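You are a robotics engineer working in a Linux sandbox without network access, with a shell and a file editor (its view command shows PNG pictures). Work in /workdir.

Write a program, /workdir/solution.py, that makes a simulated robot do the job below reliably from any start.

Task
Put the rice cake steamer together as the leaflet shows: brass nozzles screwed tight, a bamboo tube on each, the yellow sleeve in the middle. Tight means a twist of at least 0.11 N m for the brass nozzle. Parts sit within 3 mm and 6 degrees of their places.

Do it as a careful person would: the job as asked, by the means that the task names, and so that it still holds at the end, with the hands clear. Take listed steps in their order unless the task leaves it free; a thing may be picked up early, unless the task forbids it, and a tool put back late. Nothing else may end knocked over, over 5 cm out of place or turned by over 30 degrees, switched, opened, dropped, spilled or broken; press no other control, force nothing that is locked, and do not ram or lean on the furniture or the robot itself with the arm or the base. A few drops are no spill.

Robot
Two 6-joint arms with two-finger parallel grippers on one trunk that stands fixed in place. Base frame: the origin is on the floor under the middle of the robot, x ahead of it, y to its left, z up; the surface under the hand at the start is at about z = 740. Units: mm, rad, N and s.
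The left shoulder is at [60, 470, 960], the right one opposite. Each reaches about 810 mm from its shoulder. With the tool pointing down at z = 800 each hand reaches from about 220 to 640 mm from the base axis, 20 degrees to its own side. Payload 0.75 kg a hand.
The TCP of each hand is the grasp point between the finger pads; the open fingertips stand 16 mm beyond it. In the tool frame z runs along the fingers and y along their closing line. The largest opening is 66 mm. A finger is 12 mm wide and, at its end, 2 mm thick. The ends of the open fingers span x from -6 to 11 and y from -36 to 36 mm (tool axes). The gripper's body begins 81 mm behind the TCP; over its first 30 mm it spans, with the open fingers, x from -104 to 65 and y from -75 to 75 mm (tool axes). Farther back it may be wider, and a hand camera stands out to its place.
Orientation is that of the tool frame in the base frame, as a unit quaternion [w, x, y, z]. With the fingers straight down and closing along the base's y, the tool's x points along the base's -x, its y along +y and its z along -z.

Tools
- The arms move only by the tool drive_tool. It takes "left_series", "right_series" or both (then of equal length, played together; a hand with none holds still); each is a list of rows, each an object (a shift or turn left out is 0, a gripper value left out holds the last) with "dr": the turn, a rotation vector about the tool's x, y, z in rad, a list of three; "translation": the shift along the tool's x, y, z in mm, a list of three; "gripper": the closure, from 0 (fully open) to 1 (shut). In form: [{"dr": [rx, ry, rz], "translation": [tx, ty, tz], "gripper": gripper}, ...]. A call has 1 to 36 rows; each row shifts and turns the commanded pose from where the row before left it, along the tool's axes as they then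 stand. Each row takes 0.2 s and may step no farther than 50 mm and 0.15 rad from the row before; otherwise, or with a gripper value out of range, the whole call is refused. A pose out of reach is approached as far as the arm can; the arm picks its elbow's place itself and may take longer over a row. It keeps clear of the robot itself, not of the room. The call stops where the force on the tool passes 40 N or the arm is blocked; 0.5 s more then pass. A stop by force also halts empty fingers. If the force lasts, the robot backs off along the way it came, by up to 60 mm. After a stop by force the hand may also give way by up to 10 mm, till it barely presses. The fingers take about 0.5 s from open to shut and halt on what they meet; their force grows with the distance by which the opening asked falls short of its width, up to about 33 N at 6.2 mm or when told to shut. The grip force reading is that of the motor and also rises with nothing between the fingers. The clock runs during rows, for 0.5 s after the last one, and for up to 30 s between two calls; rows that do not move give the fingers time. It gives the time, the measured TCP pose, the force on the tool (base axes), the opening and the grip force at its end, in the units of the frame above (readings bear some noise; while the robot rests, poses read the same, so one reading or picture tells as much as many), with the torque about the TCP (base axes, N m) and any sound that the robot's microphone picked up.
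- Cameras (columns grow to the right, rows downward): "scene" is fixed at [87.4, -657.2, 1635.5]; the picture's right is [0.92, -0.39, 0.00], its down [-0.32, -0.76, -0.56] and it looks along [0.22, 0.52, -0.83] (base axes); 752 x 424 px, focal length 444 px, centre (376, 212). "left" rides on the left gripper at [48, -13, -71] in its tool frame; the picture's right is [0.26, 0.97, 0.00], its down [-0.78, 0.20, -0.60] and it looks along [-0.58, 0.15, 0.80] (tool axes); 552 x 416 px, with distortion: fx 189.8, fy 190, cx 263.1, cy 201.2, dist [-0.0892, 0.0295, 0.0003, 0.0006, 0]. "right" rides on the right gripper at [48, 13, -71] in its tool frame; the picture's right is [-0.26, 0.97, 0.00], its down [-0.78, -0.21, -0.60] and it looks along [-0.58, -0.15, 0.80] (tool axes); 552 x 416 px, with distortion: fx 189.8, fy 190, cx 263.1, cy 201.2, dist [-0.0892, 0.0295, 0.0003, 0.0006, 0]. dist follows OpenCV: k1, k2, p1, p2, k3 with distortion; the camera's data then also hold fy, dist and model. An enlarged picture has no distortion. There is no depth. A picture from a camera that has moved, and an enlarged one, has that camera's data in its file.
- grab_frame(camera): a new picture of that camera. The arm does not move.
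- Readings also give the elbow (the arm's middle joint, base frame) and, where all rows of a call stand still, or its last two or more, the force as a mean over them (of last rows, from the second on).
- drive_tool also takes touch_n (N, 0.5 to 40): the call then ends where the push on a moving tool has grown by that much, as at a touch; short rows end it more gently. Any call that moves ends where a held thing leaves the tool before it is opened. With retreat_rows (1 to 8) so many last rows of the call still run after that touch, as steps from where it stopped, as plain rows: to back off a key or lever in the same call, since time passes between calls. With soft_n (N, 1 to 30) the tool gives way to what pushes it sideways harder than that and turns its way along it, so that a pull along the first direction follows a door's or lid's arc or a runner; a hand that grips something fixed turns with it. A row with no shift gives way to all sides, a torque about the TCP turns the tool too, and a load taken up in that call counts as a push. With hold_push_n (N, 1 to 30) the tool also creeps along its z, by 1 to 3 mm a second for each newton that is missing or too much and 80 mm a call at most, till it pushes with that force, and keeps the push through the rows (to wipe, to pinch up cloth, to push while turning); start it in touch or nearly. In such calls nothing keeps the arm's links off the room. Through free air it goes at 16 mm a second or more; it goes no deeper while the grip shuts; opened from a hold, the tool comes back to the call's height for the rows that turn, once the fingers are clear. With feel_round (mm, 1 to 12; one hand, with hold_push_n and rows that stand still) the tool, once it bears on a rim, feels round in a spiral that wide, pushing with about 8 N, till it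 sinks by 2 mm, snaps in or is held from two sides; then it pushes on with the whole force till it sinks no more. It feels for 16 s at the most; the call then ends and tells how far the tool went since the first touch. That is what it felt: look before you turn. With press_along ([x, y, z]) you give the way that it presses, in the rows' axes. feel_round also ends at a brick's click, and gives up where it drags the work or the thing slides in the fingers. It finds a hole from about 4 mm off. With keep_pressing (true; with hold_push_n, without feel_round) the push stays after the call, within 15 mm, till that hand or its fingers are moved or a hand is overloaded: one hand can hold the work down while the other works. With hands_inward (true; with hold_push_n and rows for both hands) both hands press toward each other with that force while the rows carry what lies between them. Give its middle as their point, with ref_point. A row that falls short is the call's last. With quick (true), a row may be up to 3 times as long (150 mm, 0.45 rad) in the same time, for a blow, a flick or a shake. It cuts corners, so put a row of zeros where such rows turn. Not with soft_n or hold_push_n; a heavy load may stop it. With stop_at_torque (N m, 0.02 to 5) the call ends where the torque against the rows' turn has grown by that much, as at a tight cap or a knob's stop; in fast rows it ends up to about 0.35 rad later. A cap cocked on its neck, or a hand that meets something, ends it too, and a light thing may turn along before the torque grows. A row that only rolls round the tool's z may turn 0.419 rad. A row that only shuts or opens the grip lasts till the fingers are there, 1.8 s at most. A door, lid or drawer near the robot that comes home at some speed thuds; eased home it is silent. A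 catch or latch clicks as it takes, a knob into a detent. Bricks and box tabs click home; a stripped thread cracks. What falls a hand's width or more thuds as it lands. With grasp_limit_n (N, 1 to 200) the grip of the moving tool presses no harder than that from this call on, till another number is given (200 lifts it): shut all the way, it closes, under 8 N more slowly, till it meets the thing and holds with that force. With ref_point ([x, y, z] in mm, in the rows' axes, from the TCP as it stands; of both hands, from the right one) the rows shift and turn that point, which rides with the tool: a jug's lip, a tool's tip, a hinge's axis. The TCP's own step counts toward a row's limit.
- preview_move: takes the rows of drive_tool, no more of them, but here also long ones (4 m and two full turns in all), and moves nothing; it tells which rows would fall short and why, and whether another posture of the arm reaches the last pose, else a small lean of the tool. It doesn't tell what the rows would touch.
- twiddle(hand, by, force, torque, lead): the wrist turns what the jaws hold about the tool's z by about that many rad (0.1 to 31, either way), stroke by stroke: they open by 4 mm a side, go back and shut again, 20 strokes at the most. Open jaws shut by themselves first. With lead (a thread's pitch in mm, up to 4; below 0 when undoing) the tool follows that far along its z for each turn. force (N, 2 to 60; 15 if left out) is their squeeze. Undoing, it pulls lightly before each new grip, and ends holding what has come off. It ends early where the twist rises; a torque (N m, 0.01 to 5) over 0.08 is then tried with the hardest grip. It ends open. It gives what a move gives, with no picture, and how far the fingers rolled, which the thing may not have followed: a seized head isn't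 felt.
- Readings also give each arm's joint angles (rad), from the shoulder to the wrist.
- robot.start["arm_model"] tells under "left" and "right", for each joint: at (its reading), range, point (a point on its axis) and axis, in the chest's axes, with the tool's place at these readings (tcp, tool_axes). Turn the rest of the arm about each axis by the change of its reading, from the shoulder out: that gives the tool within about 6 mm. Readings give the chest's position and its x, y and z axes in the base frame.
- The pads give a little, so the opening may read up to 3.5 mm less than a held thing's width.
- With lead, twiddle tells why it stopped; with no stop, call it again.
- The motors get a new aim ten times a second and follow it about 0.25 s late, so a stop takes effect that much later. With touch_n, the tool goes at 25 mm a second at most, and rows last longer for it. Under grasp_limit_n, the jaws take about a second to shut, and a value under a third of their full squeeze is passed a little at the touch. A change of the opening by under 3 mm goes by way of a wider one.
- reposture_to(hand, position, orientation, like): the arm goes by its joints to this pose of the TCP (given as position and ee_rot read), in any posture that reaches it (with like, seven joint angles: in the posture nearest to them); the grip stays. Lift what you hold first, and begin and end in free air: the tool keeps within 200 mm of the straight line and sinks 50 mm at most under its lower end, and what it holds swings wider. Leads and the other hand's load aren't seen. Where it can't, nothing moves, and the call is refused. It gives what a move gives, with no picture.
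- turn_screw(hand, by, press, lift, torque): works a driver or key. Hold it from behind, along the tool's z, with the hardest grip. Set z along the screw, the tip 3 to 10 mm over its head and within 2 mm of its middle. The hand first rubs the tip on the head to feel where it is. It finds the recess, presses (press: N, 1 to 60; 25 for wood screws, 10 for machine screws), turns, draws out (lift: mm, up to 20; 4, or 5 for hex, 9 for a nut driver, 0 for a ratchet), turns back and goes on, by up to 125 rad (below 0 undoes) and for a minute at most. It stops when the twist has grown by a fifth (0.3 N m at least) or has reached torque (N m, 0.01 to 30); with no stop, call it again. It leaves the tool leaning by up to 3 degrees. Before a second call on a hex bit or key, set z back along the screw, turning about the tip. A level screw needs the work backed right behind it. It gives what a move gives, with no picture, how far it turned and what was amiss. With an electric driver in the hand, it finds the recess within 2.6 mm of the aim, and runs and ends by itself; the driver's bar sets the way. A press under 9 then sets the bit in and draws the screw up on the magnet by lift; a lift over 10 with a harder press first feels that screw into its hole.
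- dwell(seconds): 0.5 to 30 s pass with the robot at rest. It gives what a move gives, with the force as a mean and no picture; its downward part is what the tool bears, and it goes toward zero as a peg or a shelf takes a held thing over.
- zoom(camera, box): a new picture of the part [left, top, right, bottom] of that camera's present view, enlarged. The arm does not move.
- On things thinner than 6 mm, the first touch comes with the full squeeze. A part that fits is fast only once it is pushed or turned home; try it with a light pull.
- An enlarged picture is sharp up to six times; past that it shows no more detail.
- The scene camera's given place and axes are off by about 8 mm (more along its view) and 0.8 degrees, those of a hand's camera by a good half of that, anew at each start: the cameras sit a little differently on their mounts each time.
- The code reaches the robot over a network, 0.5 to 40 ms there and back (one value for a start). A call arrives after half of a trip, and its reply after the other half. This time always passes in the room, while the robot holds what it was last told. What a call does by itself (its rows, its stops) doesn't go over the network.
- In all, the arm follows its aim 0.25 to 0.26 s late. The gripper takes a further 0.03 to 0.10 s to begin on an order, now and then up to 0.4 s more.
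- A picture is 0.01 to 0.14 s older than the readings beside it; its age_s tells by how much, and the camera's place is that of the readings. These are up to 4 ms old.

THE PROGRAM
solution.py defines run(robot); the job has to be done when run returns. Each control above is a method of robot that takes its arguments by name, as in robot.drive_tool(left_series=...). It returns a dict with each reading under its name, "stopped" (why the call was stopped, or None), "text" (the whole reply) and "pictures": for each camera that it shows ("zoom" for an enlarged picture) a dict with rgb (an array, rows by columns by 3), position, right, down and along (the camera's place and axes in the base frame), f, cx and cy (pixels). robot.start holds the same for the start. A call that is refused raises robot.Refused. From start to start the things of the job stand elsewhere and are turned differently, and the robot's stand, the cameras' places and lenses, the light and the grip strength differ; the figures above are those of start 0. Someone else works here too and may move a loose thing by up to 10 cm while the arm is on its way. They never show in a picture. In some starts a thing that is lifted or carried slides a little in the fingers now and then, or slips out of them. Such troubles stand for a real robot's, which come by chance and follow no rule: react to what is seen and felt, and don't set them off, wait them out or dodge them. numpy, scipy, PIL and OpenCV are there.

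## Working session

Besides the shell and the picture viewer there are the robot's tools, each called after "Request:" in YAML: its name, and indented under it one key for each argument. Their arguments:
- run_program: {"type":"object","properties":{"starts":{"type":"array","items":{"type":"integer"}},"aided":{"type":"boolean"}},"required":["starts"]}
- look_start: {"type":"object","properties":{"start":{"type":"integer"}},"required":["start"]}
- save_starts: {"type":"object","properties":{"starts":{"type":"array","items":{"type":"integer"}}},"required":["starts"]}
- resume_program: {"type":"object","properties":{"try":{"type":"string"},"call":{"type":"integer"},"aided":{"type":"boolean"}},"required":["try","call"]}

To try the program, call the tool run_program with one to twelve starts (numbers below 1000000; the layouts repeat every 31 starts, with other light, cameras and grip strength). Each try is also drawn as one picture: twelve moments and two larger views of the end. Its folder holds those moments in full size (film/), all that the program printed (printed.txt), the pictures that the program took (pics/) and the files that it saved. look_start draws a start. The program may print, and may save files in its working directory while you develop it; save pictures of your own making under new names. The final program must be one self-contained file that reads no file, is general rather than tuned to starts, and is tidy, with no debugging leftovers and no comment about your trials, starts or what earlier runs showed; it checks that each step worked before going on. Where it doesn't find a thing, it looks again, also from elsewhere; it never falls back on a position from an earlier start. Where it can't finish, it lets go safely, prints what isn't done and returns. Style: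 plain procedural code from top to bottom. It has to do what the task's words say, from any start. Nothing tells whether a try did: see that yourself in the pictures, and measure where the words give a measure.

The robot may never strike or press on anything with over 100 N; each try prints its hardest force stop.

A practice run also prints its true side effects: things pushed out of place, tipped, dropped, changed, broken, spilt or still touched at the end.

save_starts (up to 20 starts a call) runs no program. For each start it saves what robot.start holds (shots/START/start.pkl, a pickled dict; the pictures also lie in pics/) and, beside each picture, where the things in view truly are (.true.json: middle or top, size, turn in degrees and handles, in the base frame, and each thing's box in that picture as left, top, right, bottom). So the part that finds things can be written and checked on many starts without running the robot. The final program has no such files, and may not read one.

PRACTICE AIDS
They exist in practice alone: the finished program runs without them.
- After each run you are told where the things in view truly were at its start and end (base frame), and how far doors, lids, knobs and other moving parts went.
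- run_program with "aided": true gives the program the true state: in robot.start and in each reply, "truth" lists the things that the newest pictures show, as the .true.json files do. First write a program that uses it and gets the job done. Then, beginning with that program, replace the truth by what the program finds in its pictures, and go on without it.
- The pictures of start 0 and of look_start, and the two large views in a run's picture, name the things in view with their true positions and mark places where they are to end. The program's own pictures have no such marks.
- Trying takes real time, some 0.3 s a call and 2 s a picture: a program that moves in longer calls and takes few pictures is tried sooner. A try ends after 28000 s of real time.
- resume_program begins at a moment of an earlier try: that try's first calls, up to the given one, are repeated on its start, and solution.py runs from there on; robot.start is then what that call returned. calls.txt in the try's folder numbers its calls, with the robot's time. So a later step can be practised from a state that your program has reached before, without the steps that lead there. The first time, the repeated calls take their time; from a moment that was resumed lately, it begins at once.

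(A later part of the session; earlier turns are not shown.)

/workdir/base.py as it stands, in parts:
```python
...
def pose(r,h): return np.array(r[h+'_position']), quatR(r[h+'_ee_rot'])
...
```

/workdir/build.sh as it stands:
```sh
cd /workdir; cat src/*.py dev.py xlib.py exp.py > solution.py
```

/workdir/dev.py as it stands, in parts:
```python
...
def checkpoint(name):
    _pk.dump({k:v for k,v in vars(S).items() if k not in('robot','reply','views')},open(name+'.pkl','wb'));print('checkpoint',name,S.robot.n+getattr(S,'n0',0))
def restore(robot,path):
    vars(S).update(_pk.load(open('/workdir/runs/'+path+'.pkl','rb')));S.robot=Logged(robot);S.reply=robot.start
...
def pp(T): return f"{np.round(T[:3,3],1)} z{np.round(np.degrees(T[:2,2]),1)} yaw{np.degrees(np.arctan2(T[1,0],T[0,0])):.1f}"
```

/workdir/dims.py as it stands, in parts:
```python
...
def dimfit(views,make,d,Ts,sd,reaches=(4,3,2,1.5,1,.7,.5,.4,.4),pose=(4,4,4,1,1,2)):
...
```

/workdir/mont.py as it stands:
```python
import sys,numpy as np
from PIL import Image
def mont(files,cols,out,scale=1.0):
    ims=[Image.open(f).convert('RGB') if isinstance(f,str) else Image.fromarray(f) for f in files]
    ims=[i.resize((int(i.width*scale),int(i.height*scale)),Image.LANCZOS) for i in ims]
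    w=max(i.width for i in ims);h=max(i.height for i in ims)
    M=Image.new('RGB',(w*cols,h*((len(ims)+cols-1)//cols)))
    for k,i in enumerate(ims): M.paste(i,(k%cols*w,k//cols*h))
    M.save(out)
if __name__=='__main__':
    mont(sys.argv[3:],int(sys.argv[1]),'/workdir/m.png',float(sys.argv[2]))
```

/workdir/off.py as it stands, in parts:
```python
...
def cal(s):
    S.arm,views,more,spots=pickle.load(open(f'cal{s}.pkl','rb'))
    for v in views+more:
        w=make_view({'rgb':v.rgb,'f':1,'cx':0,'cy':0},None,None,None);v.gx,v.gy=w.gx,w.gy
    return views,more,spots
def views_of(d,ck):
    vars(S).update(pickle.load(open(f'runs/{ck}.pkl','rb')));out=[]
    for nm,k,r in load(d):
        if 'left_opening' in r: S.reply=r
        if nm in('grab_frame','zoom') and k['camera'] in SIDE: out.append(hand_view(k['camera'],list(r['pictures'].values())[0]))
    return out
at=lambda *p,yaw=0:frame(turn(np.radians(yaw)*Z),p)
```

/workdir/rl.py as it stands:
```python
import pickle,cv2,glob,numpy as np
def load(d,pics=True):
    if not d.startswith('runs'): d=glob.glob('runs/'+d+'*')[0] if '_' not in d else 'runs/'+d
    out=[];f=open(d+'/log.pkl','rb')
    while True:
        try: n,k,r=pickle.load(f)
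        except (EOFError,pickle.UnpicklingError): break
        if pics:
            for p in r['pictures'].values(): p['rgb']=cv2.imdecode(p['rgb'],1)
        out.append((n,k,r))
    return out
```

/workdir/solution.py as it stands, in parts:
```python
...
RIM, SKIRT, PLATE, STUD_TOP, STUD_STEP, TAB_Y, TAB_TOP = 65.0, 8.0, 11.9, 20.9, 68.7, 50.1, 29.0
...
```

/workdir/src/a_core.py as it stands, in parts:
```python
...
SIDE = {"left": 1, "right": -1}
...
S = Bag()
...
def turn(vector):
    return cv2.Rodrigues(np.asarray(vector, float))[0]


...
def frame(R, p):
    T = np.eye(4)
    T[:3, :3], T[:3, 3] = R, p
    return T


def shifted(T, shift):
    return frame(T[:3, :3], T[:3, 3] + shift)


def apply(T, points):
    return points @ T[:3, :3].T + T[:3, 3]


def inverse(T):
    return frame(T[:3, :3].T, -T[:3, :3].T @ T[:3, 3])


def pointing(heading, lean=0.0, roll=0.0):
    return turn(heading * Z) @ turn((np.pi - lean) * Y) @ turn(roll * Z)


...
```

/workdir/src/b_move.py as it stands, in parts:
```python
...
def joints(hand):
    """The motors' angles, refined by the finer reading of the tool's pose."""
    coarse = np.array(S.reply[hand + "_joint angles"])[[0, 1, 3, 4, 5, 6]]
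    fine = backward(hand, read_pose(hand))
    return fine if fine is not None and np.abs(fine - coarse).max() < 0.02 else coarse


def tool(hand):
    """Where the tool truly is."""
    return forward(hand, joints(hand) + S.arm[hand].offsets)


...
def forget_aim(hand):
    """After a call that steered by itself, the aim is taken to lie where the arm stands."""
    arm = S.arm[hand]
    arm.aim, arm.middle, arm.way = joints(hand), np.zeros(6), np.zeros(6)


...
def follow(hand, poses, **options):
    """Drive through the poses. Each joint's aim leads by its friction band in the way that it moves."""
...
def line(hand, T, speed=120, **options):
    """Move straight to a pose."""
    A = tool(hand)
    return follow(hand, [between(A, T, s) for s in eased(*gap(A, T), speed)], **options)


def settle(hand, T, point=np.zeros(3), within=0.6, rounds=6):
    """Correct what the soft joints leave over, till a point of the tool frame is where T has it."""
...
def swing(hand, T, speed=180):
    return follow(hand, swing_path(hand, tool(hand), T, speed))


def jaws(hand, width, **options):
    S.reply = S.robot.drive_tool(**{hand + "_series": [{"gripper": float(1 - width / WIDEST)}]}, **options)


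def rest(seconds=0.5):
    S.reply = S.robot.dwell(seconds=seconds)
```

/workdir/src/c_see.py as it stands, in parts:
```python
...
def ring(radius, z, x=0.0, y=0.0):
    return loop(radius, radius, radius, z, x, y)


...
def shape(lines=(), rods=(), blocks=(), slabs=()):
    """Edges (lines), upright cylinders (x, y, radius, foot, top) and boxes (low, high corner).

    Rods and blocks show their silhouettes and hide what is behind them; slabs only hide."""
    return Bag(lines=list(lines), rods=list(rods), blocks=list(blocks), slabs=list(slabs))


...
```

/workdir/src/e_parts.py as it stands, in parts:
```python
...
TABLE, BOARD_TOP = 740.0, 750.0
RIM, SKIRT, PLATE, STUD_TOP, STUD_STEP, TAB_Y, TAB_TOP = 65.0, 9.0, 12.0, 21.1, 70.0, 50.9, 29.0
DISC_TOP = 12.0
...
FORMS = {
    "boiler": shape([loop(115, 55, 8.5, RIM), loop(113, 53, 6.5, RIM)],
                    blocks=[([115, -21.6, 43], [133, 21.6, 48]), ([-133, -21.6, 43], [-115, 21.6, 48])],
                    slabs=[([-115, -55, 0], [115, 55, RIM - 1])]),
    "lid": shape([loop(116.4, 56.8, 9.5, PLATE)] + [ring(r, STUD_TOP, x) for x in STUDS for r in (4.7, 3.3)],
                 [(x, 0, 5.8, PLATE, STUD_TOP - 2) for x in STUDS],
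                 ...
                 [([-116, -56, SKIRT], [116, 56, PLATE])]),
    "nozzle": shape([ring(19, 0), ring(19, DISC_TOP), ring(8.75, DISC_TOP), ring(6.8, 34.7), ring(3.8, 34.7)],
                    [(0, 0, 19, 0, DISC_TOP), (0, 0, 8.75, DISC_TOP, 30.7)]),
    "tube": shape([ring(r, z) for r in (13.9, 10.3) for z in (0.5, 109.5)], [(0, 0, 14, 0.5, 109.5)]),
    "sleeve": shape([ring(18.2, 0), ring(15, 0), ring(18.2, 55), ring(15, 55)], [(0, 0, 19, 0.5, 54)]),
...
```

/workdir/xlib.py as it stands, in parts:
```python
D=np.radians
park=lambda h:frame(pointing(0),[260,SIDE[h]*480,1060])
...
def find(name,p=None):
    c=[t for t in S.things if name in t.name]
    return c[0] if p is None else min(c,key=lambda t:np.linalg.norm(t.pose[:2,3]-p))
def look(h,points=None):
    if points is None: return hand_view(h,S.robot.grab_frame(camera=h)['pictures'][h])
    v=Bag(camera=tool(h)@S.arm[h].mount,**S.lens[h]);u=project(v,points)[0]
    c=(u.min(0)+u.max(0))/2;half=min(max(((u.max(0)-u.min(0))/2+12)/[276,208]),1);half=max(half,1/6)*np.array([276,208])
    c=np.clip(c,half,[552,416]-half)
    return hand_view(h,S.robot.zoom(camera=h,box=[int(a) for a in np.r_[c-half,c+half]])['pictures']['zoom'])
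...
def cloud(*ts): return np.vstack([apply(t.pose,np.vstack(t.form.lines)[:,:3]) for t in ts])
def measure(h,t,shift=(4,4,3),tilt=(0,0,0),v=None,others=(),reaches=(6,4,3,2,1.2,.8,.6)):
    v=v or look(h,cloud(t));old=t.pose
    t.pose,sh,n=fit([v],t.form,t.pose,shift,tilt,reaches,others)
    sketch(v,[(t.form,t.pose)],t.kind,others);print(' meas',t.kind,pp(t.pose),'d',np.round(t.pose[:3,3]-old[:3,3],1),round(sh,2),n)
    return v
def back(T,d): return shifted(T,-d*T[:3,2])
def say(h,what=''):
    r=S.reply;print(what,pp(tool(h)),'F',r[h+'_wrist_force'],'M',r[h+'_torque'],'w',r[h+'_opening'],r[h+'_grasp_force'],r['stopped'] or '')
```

```bash
cd /workdir && sed -i 's/65.0, 9.0, 12.0/65.0, 8.0, 12.0/' src/e_parts.py && sed -i 's/def look(h,points=None):/def look(h,points=None):\n    rest()/' xlib.py && tail -1 runs/010_start2/calls.txt && cat > exp.py <<'EOF'
def run(robot):
    restore(robot,'010_start2/lid2')
    h='left';B=find('boiler');L=find('lid')
    B.pose=frame(turn(D(-90.2)*Z),[403.9,39,740]);L.pose=frame(turn(D(-90.1)*Z),[411.3,38.3,797.5])
    G=lambda B,z:frame(pointing(np.arctan2(B[1,0],B[0,0])),apply(B,np.array([0,-TAB_Y,z])))
    swing(h,G(L.pose,110));measure(h,L,(3,3,2),(0,0,1))
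    jaws(h,30);g=G(L.pose,PLATE+18.5);line(h,back(g,25));settle(h,back(g,25));line(h,g,40);settle(h,g)
    jaws(h,0);hold=inverse(tool(h))@L.pose
    line(h,back(g,40),40)
    L.pose=tool(h)@hold;measure(h,L,(2,2,2),(5,5,2),reaches=(10,8,6,4,3,2,1.2,.8));hold=inverse(tool(h))@L.pose
    line(h,shifted(g,[0,80,230]));L.pose=tool(h)@hold
    swing('right',frame(pointing(D(60),D(65)),[290,-90,980]));measure('right',Bag(**vars(L)),(2,2,2),(1,1,1))
    swing('right',park('right'))
    goal=B.pose@frame(np.eye(3),[0,0,RIM-SKIRT]);g=goal@inverse(hold);c=hold[:3,3]
    line(h,shifted(g,[0,0,20]),80);settle(h,shifted(g,[0,0,20]),c)
    for z in (12,8,5,3,1.5,0):
        line(h,shifted(g,[0,0,z]),25);say(h,f'down {z} {g[:3,3]}');settle(h,shifted(g,[0,0,z]),c,rounds=3);print('  ',pp(tool(h)@hold))
    L.pose=tool(h)@hold;measure(h,L,(2,2,2),(3,3,2))
    jaws(h,30);say(h,'open');line(h,back(tool(h),100));jaws(h,66)
    swing(h,frame(pointing(0),[360,40,960]));L.pose=goal;v=measure(h,L,(3,3,3),(3,3,2));measure(h,B,(3,3,1),(0,0,1),v=v,others=[L])
    checkpoint('lid')
EOF
sh build.sh
```

```text
118 185.8 s zoom
```

Request:
resume_program:
  try: "010_start2"
  call: 118

```text
start 2: the program ran to its end; ended at 245 s after 47 calls; force stops 0; side effects: none; picture: runs/011_start2/film.png
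truly, at the start (base frame, mm): steamer boiler middle [451.0, 20.0, 772.0], turned -32.0 degrees; steamer lid middle [485.0, 368.0, 764.0], turned -87.0 degrees; bamboo tube middle [307.0, -293.0, 805.0], turned -106.0 degrees; red rattan sleeve middle [316.0, -223.0, 777.0], turned -105.0 degrees; bamboo tube middle [476.0, -253.0, 805.0], turned -54.0 degrees; yellow rattan sleeve middle [373.0, -407.0, 767.0], turned 173.0 degrees; bamboo tube middle [359.0, -148.0, 805.0], turned -47.0 degrees; green rattan sleeve middle [555.0, -220.0, 767.0], turned 2.0 degrees; brass nozzle middle [273.0, 273.0, 757.0], turned -99.0 degrees; brass nozzle middle [332.0, 418.0, 767.0], turned -165.0 degrees; brass nozzle middle [586.0, 182.0, 757.0], turned -76.0 degrees; tube board middle [403.0, -242.0, 756.0], turned -90.0 degrees; nozzle board middle [445.0, 366.0, 756.0], turned -87.0 degrees
truly, at the end (base frame, mm): steamer boiler middle [407.0, 36.0, 772.0], turned -90.0 degrees; steamer lid middle [407.0, 37.0, 811.0], turned -91.0 degrees; bamboo tube middle [307.0, -293.0, 805.0], turned -106.0 degrees; red rattan sleeve middle [316.0, -223.0, 777.0], turned -105.0 degrees; bamboo tube middle [476.0, -253.0, 805.0], turned -54.0 degrees; yellow rattan sleeve middle [373.0, -407.0, 767.0], turned 173.0 degrees; bamboo tube middle [359.0, -148.0, 805.0], turned -47.0 degrees; green rattan sleeve middle [555.0, -220.0, 767.0], turned 2.0 degrees; brass nozzle middle [273.0, 273.0, 757.0], turned -99.0 degrees; brass nozzle middle [332.0, 418.0, 767.0], turned -165.0 degrees; brass nozzle middle [586.0, 182.0, 757.0], turned -76.0 degrees; tube board middle [403.0, -242.0, 756.0], turned -90.0 degrees; nozzle board middle [445.0, 366.0, 756.0], turned -87.0 degrees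; steamer leaflet middle [754.0, -20.0, 873.0], turned -95.0 degrees
 meas lid [408.6  37.5 800.2] z[-0.  0.] yaw-90.0 d [-2.7 -0.8  2.7] 0.38 358
 meas lid [405.9  40.8 826.5] z[ 1.  -0.4] yaw-90.3 d [-0.4 -0.1 -2.7] 0.72 198
 meas lid [ 409.3  114.9 1027.4] z[0.1 0.6] yaw-90.4 d [ 0.1  0.1 -1.1] 0.94 27
down 12 [352.66  38.51 829.65] [352.5  37.1 842.1] z[0.5 0.4] yaw89.9 F [-1.1, 2.7, -1.1] M [0.0, 0.12, -0.04] w 7.5 32.9 
   [403.7  39.3 808.9] z[0.1 0.1] yaw-89.8
down 8 [352.66  38.51 829.65] [351.4  36.8 837.4] z[0.1 0.5] yaw89.9 F [-3.2, 5.2, -1.8] M [-0.11, -0.03, -0.01] w 7.5 33.1 
   [405.2  37.9 805.1] z[-0.1  0.4] yaw-89.8
down 5 [352.66  38.51 829.65] [352.6  38.1 834.3] z[0.  0.6] yaw90.1 F [0.2, 0.3, -0.8] M [0.1, 0.13, 0.01] w 7.5 32.8 
   [403.7  38.6 801.4] z[0.2 0.1] yaw-90.0
down 3 [352.66  38.51 829.65] [352.   38.8 833.4] z[0.  0.9] yaw90.1 F [-0.5, 0.9, -1.1] M [-0.15, 0.11, 0.02] w 7.5 32.9 
   [404.7  38.4 798. ] z[-0.3  0.1] yaw-90.0
down 1.5 [352.66  38.51 829.65] [353.3  38.  830.4] z[0.5 0.6] yaw90.2 F [5.3, -7.9, -5.3] M [0.01, 0.07, -0.01] w 7.5 33.4 
   [403.8  39.2 798.3] z[-0.1 -0.2] yaw-90.0
down 0 [352.66  38.51 829.65] [353.3  38.  830.7] z[0.5 0.8] yaw89.9 F [-1.1, 0.4, -0.2] M [0.17, 0.21, 0.1] w 7.5 33.7 
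   [404.1  38.1 798. ] z[-0.8  0.6] yaw-90.5
 meas lid [403.8  38.5 797.6] z[-0.1  0. ] yaw-90.2 d [-0.3  0.5 -0.4] 0.72 197
open [352.4  38.7 829.9] z[0.9 0.2] yaw89.6 F [1.9, -4.9, -0.6] M [-0.19, -0.06, 0.03] w 29.5 0.1 
 meas lid [404.3  38.9 798. ] z[0.1 0.2] yaw-90.3 d [ 0.4 -0.1  1. ] 0.7 373
 meas boiler [403.5  38.9 738.6] z[-0.  0.] yaw-90.3 d [-0.4 -0.1 -1.4] 0.83 96
checkpoint lid 47
```

```bash
cd /workdir && python mont.py 3 1.1 runs/011_start2/d*.png
```

```text
(no output)
```

View /workdir/m.png

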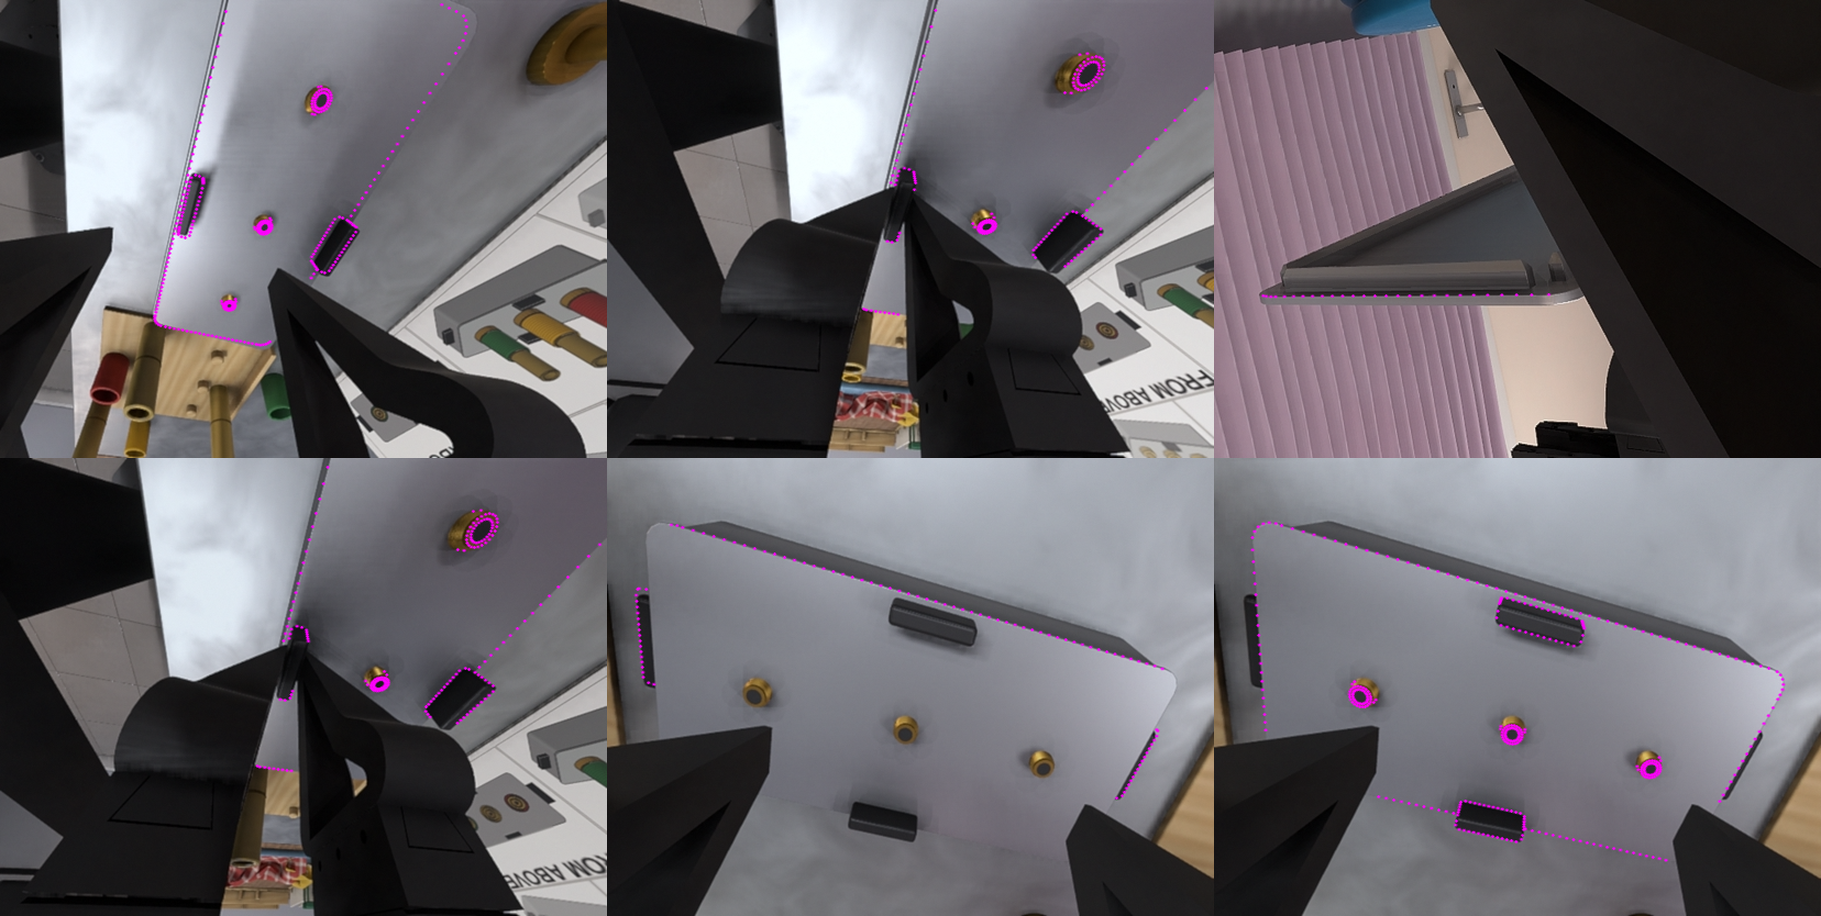

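```bash
cd /workdir && tail -1 runs/011_start2/calls.txt && cat >> xlib.py <<'EOF'
def up(p): return frame(np.eye(3),p)
def pick(h,t,R,z,w,hover=70):
    g=lambda:frame(R,apply(t.pose,z*Z))
    swing(h,shifted(back(g(),hover),[0,0,max(0,930-g()[2,3]-hover)]));line(h,back(g(),hover));measure(h,t,(3,3,2))
    jaws(h,w);line(h,back(g(),28));settle(h,back(g(),28));measure(h,t,(1,1,1),reaches=(2,1.2,.8,.6));line(h,g(),40);settle(h,g());say(h,'at')
    jaws(h,0);say(h,'grip');hold=inverse(tool(h))@t.pose
    line(h,shifted(g(),[0,0,40]),60)
    t.pose=tool(h)@hold;measure(h,t,(1.5,1.5,1.5),(3,3,0),reaches=(3,2,1.2,.8,.6));hold=inverse(tool(h))@t.pose;print('hold',pp(hold))
    return hold
EOF
cat > exp.py <<'EOF'
def run(robot):
    restore(robot,'011_start2/lid')
    h='left';B=find('boiler');L=find('lid');N=find('nozzle',[273,273])
    R=pointing(D(-40))
    hold=pick(h,N,R,31,40)
    line(h,shifted(tool(h),[0,0,110]))
    goal=lambda z:frame(R,apply(L.pose,np.array([-70,0,z]))-R@hold[:3,3])
    swing(h,goal(70));line(h,goal(STUD_TOP+10),60);settle(h,goal(STUD_TOP+10),hold[:3,3])
    N.pose=tool(h)@hold;v=look(h,cloud(L,N));measure(h,N,(1,1,1),(2,2,0),v=v,reaches=(2,1.2,.8,.6));measure(h,L,(1.5,1.5,1),(0,0,.5),v=v,others=[N],reaches=(2,1.2,.8,.6));hold=inverse(tool(h))@N.pose
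    S.hold=hold;checkpoint('over')
    for z in (STUD_TOP+4,STUD_TOP+1):
        line(h,goal(z),25);settle(h,goal(z),hold[:3,3],within=.4);print(z,pp(inverse(L.pose)@tool(h)@hold))
    checkpoint('near')
    for z in (-1,-3,-5,-8):
        follow(h,[goal(STUD_TOP+z)]);say(h);print(z,pp(inverse(L.pose)@tool(h)@hold))
    checkpoint('on')
    for k in range(3):
        S.reply=S.robot.twiddle(hand=h,by=6.3,force=15,torque=0.15,lead=2.5);forget_aim(h);print(S.reply['text'][:700]);print(pp(inverse(L.pose)@tool(h)@hold))
        n=Bag(**vars(N));n.pose=tool(h)@hold;measure(h,n,(2,2,4),(2,2,0));print(pp(inverse(L.pose)@n.pose))
EOF
sh build.sh
```

```text
165 244.9 s zoom
```

Request:
resume_program:
  try: "011_start2"
  call: 165

```text
start 2: the program ran to its end; ended at 450 s after 63 calls; force stops 0; side effects: none; picture: runs/012_start2/film.png
truly, at the start (base frame, mm): steamer boiler middle [451.0, 20.0, 772.0], turned -32.0 degrees; steamer lid middle [485.0, 368.0, 764.0], turned -87.0 degrees; bamboo tube middle [307.0, -293.0, 805.0], turned -106.0 degrees; red rattan sleeve middle [316.0, -223.0, 777.0], turned -105.0 degrees; bamboo tube middle [476.0, -253.0, 805.0], turned -54.0 degrees; yellow rattan sleeve middle [373.0, -407.0, 767.0], turned 173.0 degrees; bamboo tube middle [359.0, -148.0, 805.0], turned -47.0 degrees; green rattan sleeve middle [555.0, -220.0, 767.0], turned 2.0 degrees; brass nozzle middle [273.0, 273.0, 757.0], turned -99.0 degrees; brass nozzle middle [332.0, 418.0, 767.0], turned -165.0 degrees; brass nozzle middle [586.0, 182.0, 757.0], turned -76.0 degrees; tube board middle [403.0, -242.0, 756.0], turned -90.0 degrees; nozzle board middle [445.0, 366.0, 756.0], turned -87.0 degrees
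truly, at the end (base frame, mm): steamer boiler middle [408.0, 36.0, 772.0], turned -91.0 degrees; steamer lid middle [407.0, 37.0, 811.0], turned -91.0 degrees; bamboo tube middle [307.0, -293.0, 805.0], turned -106.0 degrees; red rattan sleeve middle [316.0, -223.0, 777.0], turned -105.0 degrees; bamboo tube middle [476.0, -253.0, 805.0], turned -54.0 degrees; yellow rattan sleeve middle [373.0, -407.0, 767.0], turned 173.0 degrees; bamboo tube middle [359.0, -148.0, 805.0], turned -47.0 degrees; green rattan sleeve middle [555.0, -220.0, 767.0], turned 2.0 degrees; brass nozzle middle [408.0, 107.0, 826.0], turned -86.0 degrees; brass nozzle middle [332.0, 418.0, 767.0], turned -165.0 degrees; brass nozzle middle [586.0, 182.0, 757.0], turned -76.0 degrees; tube board middle [403.0, -242.0, 756.0], turned -90.0 degrees; nozzle board middle [445.0, 366.0, 756.0], turned -87.0 degrees; steamer leaflet middle [754.0, -20.0, 873.0], turned -95.0 degrees
wrist_force: [-1.8, 1.1, 0.4]
left_mean force: [-0.47, 0.89, 0.76]
left_torque: [-0.01, 0.03, -0.01]
left_opening: 27.6
left_grasp_force: 0.1
left_joint angles: [0.815, 0.634, 0.0, 1.347, -0.005, 1.124, -1.908]
left_elbow: [213.3, 306.6, 1167.1]
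right_position: [327.1, -149.9, 977.3]
right_ee_rot: [0.403, -0.367, 0.814, 0.202]
right_wrist_force: [0.0, 0.1, -0.8]
right_mean force: [0.12, -0.07, 0.01]
right_torque: [-0.02, 0.03, -0.02]
right_opening: 65.8
right_grasp_force: 0.0
right_joint angles: [0.867, -0.168, 0.0, 2.34, 0.457, 0.038, -0.431]
right_elbow: [66.4, -462.2, 1265.7]
chest position: [-
[-67.5   1.2  19.7] z[0.2 0.3] yaw-126.7
 meas nozzle [407.6 107.9 815.5] z[0.4 0.5] yaw142.9 d [ 1.5  1.  -2. ] 0.85 118
[-68.4   2.7  17.7] z[-0.3  0.2] yaw-126.7
time: 419.5
left_position: [408.9, 100.5, 847.7]
left_ee_rot: [0.011, -0.22, 0.975, -0.015]
left_wrist_force: [0.5, -0.9, 1.7]
left_mean force: [0.87, -0.93, 1.64]
left_torque: [0.1, 0.13, 0.03]
left_opening: 65.7
left_grasp_force: 0.1
left_joint angles: [0.815, 0.632, 0.0, 1.347, -0.005, 1.124, 1.26]
left_elbow: [213.2, 307.7, 1167.9]
right_position: [327.1, -149.9, 977.3]
right_ee_rot: [0.403, -0.368, 0.814, 0.202]
right_wrist_force: [-0.4, 1.0, 0.2]
right_mean force: [0.04, -0.13, 0.09]
right_torque: [0.02, 0.02, 0.0]
right_opening: 65.8
right_grasp_force: 0.1
right_joint angles: [0.867, -0.166, 0.0, 2.34, 0.457, 0.038, -0.431]
right_elbow: [66.4, -462.2, 1265.7]
chest position: [-0.0, -0
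[-67.6   2.6  20.1] z[ 0.  -1.9] yaw54.8
 meas nozzle [406.  107.  814.4] z[-0.7 -0.4] yaw-35.6 d [-1.5 -0.1 -3.6] 0.81 133
[-67.6   1.1  16.5] z[ 0.5 -0.9] yaw54.8
time: 448.9
left_position: [410.5, 101.7, 848.3]
left_ee_rot: [0.01, 0.999, -0.026, 0.015]
left_wrist_force: [-3.4, 4.3, -0.6]
left_mean force: [-3.47, 3.79, -0.84]
left_torque: [-0.2, -0.1, 0.02]
left_opening: 47.9
left_grasp_force: 0.0
left_joint angles: [0.813, 0.634, 0.0, 1.344, -0.009, 1.127, -2.377]
left_elbow: [215.0, 307.4, 1167.4]
right_position: [327.1, -149.9, 977.3]
right_ee_rot: [0.403, -0.367, 0.814, 0.201]
right_wrist_force: [0.1, 0.6, 0.4]
right_mean force: [-0.01, -0.11, -0.08]
right_torque: [0.02, -0.03, 0.02]
right_opening: 65.8
right_grasp_force: 0.0
right_joint angles: [0.867, -0.166, 0.0, 2.34, 0.457, 0.038, -0.431]
right_elbow: [66.4, -462.2, 1265.7]
chest position: [-
[-69.    2.9  20.7] z[0.9 0.1] yaw-153.6
 meas nozzle [405.9 109.  812.6] z[0.5 0.1] yaw116.0 d [-2.   0.5 -5.9] 0.88 134
[-69.5   1.   14.8] z[0.1 0.4] yaw-153.6
```

```bash
cd /workdir && python mont.py 4 0.85 runs/012_start2/d*.png
```

```text
(no output)
```

View /workdir/m.png

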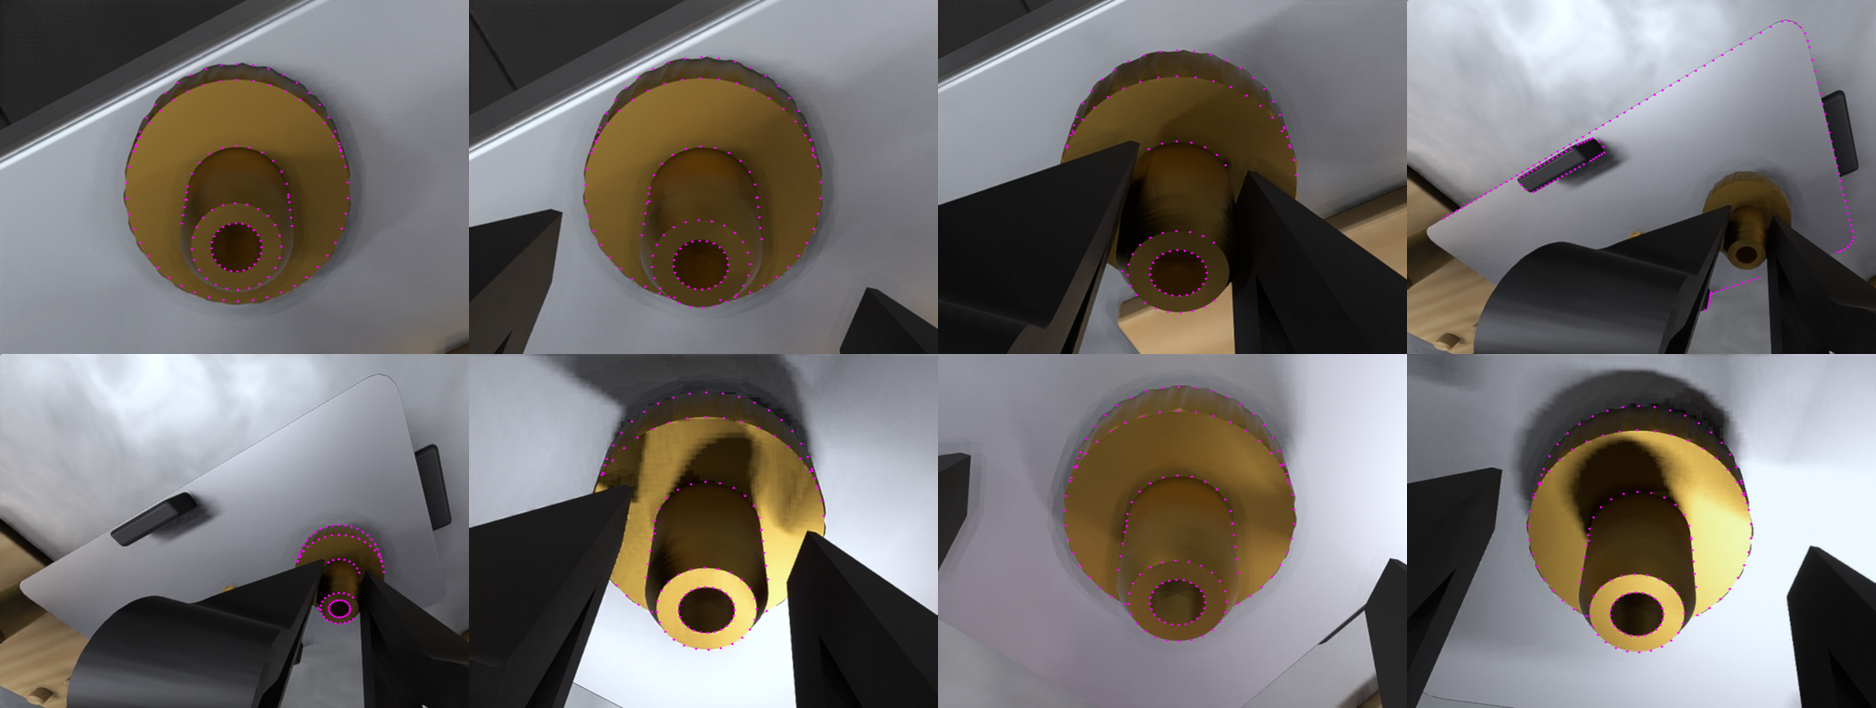

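```bash
cd /workdir && grep -v -E "^(left_|right_|chest|time)" runs/012_start2/printed.txt | cut -c1-260; python - <<'EOF'
from rl import load
for n,k,r in load('012_start2',False):
    if n=='twiddle': print(r['time'],r['stopped'],'|',r['text'][r['text'].find('chest axes'):][60:]); print([x for x in r if not x.startswith(('left','right'))])
EOF
tail -22 runs/012_start2/calls.txt | tr '\n' ';'
```

```text
 meas nozzle [268.2 274.9 743.4] z[ 0. -0.] yaw-99.0 d [-1.2  0.8  3.5] 0.8 140
 meas nozzle [267.8 275.1 743.7] z[-0. -0.] yaw-99.0 d [-0.3  0.2  0.3] 0.83 139
at [268.  275.5 774.8] z[-0.1  0.5] yaw140.1 F [-0.6, 0.4, 2.1] M [-0.03, 0.01, 0.02] w 39.7 0.1 
grip [267.9 275.6 774.8] z[-0.1  0.5] yaw139.8 F [-1.4, 1.0, 3.0] M [-0.11, -0.16, 0.05] w 17.2 32.9 
 meas nozzle [268.  273.5 784.5] z[-1.   1.4] yaw-98.4 d [ 0.6  0.3 -0.1] 0.87 96
hold [-0.6  0.  31.4] z[1.1 0.3] yaw-121.2
 meas nozzle [405.1 108.9 828.3] z[-0.4  1.1] yaw-98.1 d [-0.1 -0.3 -0.1] 0.74 96
 meas lid [404.4  39.4 798. ] z[0.1 0.2] yaw-90.4 d [ 0.1  0.4 -0. ] 0.7 145
checkpoint over 36
25.1 [-70.1   0.5  23.8] z[-0.8 -0.1] yaw-8.0
22.1 [-70.   -1.3  19.4] z[-0.8 -0.2] yaw-8.3
checkpoint near 50
 [403.2 109.9 848.9] z[-0.3  0. ] yaw140.1 F [3.8, -6.4, -4.9] M [0.08, 0.19, 0.0] w 17.2 32.9 
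-1 [-70.   -1.4  19.5] z[-0.8 -0.2] yaw-8.3
 [403.4 109.9 848.6] z[0.2 0.1] yaw140.3 F [0.1, -3.1, 6.4] M [0.16, 0.26, 0.06] w 17.1 32.6 
-3 [-70.   -1.   19.1] z[-0.8 -0.8] yaw-8.1
 [403.9 109.8 848.6] z[0.2 0.2] yaw139.7 F [-8.3, 6.4, 3.3] M [-0.25, 0.02, 0.07] w 17.1 32.8 
-5 [-69.9  -0.5  19.2] z[-0.7 -0.8] yaw-8.7
 [404.2 109.7 848.2] z[-0.1 -0.2] yaw139.7 F [-6.7, 4.0, 11.9] M [0.3, 0.13, 0.04] w 17.1 32.7 
-8 [-69.6  -0.3  18.7] z[-1.1 -0.5] yaw-8.7
checkpoint on 54
[-67.5   1.2  19.7] z[0.2 0.3] yaw-126.7
 meas nozzle [407.6 107.9 815.5] z[0.4 0.5] yaw142.9 d [ 1.5  1.  -2. ] 0.85 118
[-68.4   2.7  17.7] z[-0.3  0.2] yaw-126.7
[-67.6   2.6  20.1] z[ 0.  -1.9] yaw54.8
 meas nozzle [406.  107.  814.4] z[-0.7 -0.4] yaw-35.6 d [-1.5 -0.1 -3.6] 0.81 133
[-67.6   1.1  16.5] z[ 0.5 -0.9] yaw54.8
[-69.    2.9  20.7] z[0.9 0.1] yaw-153.6
 meas nozzle [405.9 109.  812.6] z[0.5 0.1] yaw116.0 d [-2.   0.5 -5.9] 0.88 134
[-69.5   1.   14.8] z[0.1 0.4] yaw-153.6
335.0 None | 0]]
fingers rolled: 6.301
strokes: 5
['stopped', 'text', 'time', 'chest position', 'chest axes', 'fingers rolled', 'strokes', 'pictures']
419.5 None | 0]]
fingers rolled: 6.301
strokes: 7
['stopped', 'text', 'time', 'chest position', 'chest axes', 'fingers rolled', 'strokes', 'pictures']
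448.9 None | 0]]
fingers rolled: 6.301
strokes: 3
['stopped', 'text', 'time', 'chest position', 'chest axes', 'fingers rolled', 'strokes', 'pictures']
207 290.9 s drive_tool;208 291.9 s drive_tool;209 292.8 s drive_tool;210 293.8 s drive_tool;211 294.7 s drive_tool;212 295.6 s drive_tool;213 296.6 s drive_tool;214 297.5 s drive_tool;215 298.5 s drive_tool;216 299.4 s drive_tool;217 300.4 s drive_tool;218 301.3 s drive_tool;219 302.3 s drive_tool;220 335.0 s twiddle;221 336.0 s dwell;222 336.1 s zoom;223 419.5 s twiddle;224 420.6 s dwell;225 420.6 s zoom;226 448.9 s twiddle;227 450.0 s dwell;228 450.0 s zoom;
```

```bash
cd /workdir && cat > t_d.py <<'EOF'
exec(open('dims.py').read())
V=views_of('012_start2','012_start2/on');ims=[]
views,more,spots=cal(0)
vs=[V[0],V[1],V[-1]]
mk=lambda d:shape([ring(d.R,d.h),ring(d.R0,0),ring(d.rt,d.H),ring(d.rh,d.H),ring(d.r,d.h)],[(0,0,d.R0,0,d.h),(0,0,d.r,d.h,d.hc)])
f,Ts=dimfit(vs,mk,dict(R=19.5,R0=19.5,h=12,rt=7,H=35,rh=3.9,r=9,hc=31),[at(268.5,274.5,740.3)]*2+[at(405,109,809.5)],dict(R=1,H=.5),(3,2,1.5,1,.7,.5,.4,.4),(2,2,.2,.3,.3,1))
f,Ts=dimfit(vs+more[5:8],mk,dict(R=19.5,R0=19.5,h=12,rt=7,H=35,rh=3.9,r=9,hc=31),Ts+[at(325,243,750.7)]*2+[at(326,241,751)],dict(R=1,H=.2),(5,4,3,2,1.5,1,.7,.5,.4,.4),(2,2,1,.5,.5,1))
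EOF
python t_d.py
cat > exp.py <<'EOF'
def tw(h,**k):
    t=S.reply['time'];S.reply=r=S.robot.twiddle(hand=h,**k);forget_aim(h);print(k,round(r['time']-t),r['stopped'],r['text'][r['text'].find('chest axes'):][65:].replace('\n',';'));say(h)
def run(robot):
    restore(robot,'012_start2/on');rest()
    h='left';L=find('lid');N=find('nozzle',[405,108]);N.pose=tool(h)@S.hold
    for k in range(3):
        tw(h,by=3,force=15,torque=0.15,lead=1.5)
        measure(h,N,(2,2,4),(2,2,0));print(pp(inverse(L.pose)@N.pose))
EOF
sh build.sh
```

```text
R=19.74±0.05 R0=19.96±0.08 h=11.40±0.26 rt=7.05±0.04 H=34.45±0.23 rh=3.97±0.03 r=9.01±0.04 hc=31.00±1.50
3 [[269.5, 274.3, 740.3], [269.5, 274.3, 740.3], [403.9, 108.7, 809.5]]
R=19.64±0.06 R0=19.91±0.06 h=11.80±0.08 rt=7.00±0.03 H=34.86±0.11 rh=3.95±0.02 r=8.97±0.03 hc=31.00±1.50
6 [[269.4, 274.3, 740.4], [269.3, 274.4, 740.5], [404.1, 108.7, 809.5], [327.3, 243.0, 750.3], [327.5, 242.0, 750.2], [327.5, 240.3, 752.0]]
```

Request:
resume_program:
  try: "012_start2"
  call: 228

```text
start 2: the program ran to its end; ended at 594 s after 10 calls; force stops 0; side effects: pb nozzle0 is still touched; picture: runs/013_start2/film.png
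truly, at the start (base frame, mm): steamer boiler middle [451.0, 20.0, 772.0], turned -32.0 degrees; steamer lid middle [485.0, 368.0, 764.0], turned -87.0 degrees; bamboo tube middle [307.0, -293.0, 805.0], turned -106.0 degrees; red rattan sleeve middle [316.0, -223.0, 777.0], turned -105.0 degrees; bamboo tube middle [476.0, -253.0, 805.0], turned -54.0 degrees; yellow rattan sleeve middle [373.0, -407.0, 767.0], turned 173.0 degrees; bamboo tube middle [359.0, -148.0, 805.0], turned -47.0 degrees; green rattan sleeve middle [555.0, -220.0, 767.0], turned 2.0 degrees; brass nozzle middle [273.0, 273.0, 757.0], turned -99.0 degrees; brass nozzle middle [332.0, 418.0, 767.0], turned -165.0 degrees; brass nozzle middle [586.0, 182.0, 757.0], turned -76.0 degrees; tube board middle [403.0, -242.0, 756.0], turned -90.0 degrees; nozzle board middle [445.0, 366.0, 756.0], turned -87.0 degrees
truly, at the end (base frame, mm): steamer boiler middle [409.0, 36.0, 772.0], turned -91.0 degrees; steamer lid middle [408.0, 35.0, 811.0], turned -91.0 degrees; bamboo tube middle [307.0, -293.0, 805.0], turned -106.0 degrees; red rattan sleeve middle [316.0, -223.0, 777.0], turned -105.0 degrees; bamboo tube middle [476.0, -253.0, 805.0], turned -54.0 degrees; yellow rattan sleeve middle [373.0, -407.0, 767.0], turned 173.0 degrees; bamboo tube middle [359.0, -148.0, 805.0], turned -47.0 degrees; green rattan sleeve middle [555.0, -220.0, 767.0], turned 2.0 degrees; brass nozzle middle [410.0, 105.0, 826.0], turned -85.0 degrees; brass nozzle middle [332.0, 418.0, 767.0], turned -165.0 degrees; brass nozzle middle [586.0, 182.0, 757.0], turned -76.0 degrees; tube board middle [403.0, -242.0, 756.0], turned -90.0 degrees; nozzle board middle [445.0, 366.0, 756.0], turned -87.0 degrees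; steamer leaflet middle [754.0, -20.0, 873.0], turned -95.0 degrees
{'by': 3, 'force': 15, 'torque': 0.15, 'lead': 1.5} 58 None ingers rolled: 3.002;strokes: 4
 [404.7 107.5 849.1] z[ 0.2 -0.3] yaw-6.4 F [1.2, -1.6, -0.8] M [0.01, -0.05, -0.01] w 66.0 0.0 
 meas nozzle [408.4 107.2 813.3] z[0.5 0.1] yaw105.5 d [ 1.9 -0.5 -3.2] 0.88 132
[-67.8   3.5  15.5] z[0.1 0.3] yaw-164.1
{'by': 3, 'force': 15, 'torque': 0.15, 'lead': 1.5} 39 None ingers rolled: 3.002;strokes: 3
 [405.4 108.7 847.7] z[ 0.1 -0.5] yaw3.7 F [-3.4, 4.5, -0.1] M [-0.15, -0.08, 0.03] w 47.7 0.0 
 meas nozzle [406.4 109.1 812.6] z[0.4 0.2] yaw105.5 d [-2.   1.8 -0.7] 0.89 133
[-69.6   1.5  14.8] z[-0.1  0.3] yaw-164.1
{'by': 3, 'force': 15, 'torque': 0.15, 'lead': 1.5} 37 the arm has no room for the strokes ingers rolled: 1.065;strokes: 3;stopped: the arm has no room for the strokes
 [407.1 107.1 851.2] z[ 0.3 -0.4] yaw-14.6 F [-2.4, 2.6, -0.8] M [-0.05, -0.15, 0.06] w 16.5 14.8 the arm has no room for the strokes
 meas nozzle [407.1 107.4 812. ] z[0.1 0.1] yaw105.5 d [ 0.6 -1.7 -0.6] 0.88 100
[-68.    2.2  14.2] z[ 0.1 -0.1] yaw-164.1
```

```bash
cd /workdir && python - <<'EOF'
s=open('src/e_parts.py').read()
a=s.index('    "nozzle": shape');b=s.index('    "tube": shape')
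s=s[:a]+'''    "nozzle": shape([ring(19.9, 0), ring(19.65, DISC_TOP), ring(9, DISC_TOP), ring(7, 35), ring(3.95, 35)],
                    [(0, 0, 19.9, 0, DISC_TOP - 0.2), (0, 0, 9, DISC_TOP, 31)]),
'''+s[b:]
open('src/e_parts.py','w').write(s)
EOF
cat >> xlib.py <<'EOF'
def tr(name,p):
    c=[t for t in S.reply.get('truth') or [] if name in t['name']]
    if not c: return None
    t=min(c,key=lambda t:np.linalg.norm(np.array(t['centre'][:2])-p[:2]));return (t['centre'],t['yaw'],t['tilt'])
def rollto(h,a,step=.4,**k):
    n=int(np.ceil(abs(a)/step));S.reply=S.robot.drive_tool(**{h+'_series':[{'dr':[0,0,a/n]}]*n+[{}]},**k)
    S.arm[h].aim[5]-=SIDE[h]*a
    if S.reply['stopped']: forget_aim(h)
def reforms():
    for t in S.things: t.form=FORMS[t.kind]
EOF
cat > exp.py <<'EOF'
def run(robot):
    restore(robot,'011_start2/lid');reforms()
    h='left';B=find('boiler');L=find('lid');N=find('nozzle',[273,273])
    hold=pick(h,N,pointing(D(-40)),31,40)
    line(h,shifted(tool(h),[0,0,110]));R=pointing(D(100))
    goal=lambda z:frame(R,apply(L.pose,np.array([-70,0,z]))-R@hold[:3,3])
    swing(h,goal(70));line(h,goal(STUD_TOP+10),60);settle(h,goal(STUD_TOP+10),hold[:3,3])
    N.pose=tool(h)@hold;v=look(h,cloud(L,N));measure(h,N,(1,1,1),(2,2,0),v=v,reaches=(2,1.2,.8,.6));measure(h,L,(1.5,1.5,1),(0,0,.5),v=v,others=[N],reaches=(2,1.2,.8,.6));hold=inverse(tool(h))@N.pose
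    z=STUD_TOP+3;line(h,goal(z),25);settle(h,goal(z),hold[:3,3],within=.4);print(z,pp(inverse(L.pose)@tool(h)@hold))
    S.hold=hold;checkpoint('near')
    st=lambda w:print(w,pp(inverse(L.pose)@tool(h)@hold),'q6',joints(h)[5].round(2),S.reply[h+'_wrist_force'],S.reply[h+'_torque'][2],tr('nozzle',N.pose[:3,3]),tr('lid',L.pose[:3,3]),S.reply.get('sound',''))
    for z in (-1,-4,-7):
        follow(h,[goal(STUD_TOP+z)]);st(z)
    checkpoint('on')
    for s in range(4):
        for k in range(5):
            rollto(h,1.0);st('')
        jaws(h,30);rollto(h,-5);st('open');jaws(h,0);checkpoint(f's{s}')
EOF
sh build.sh
```

```text
(no output)
```

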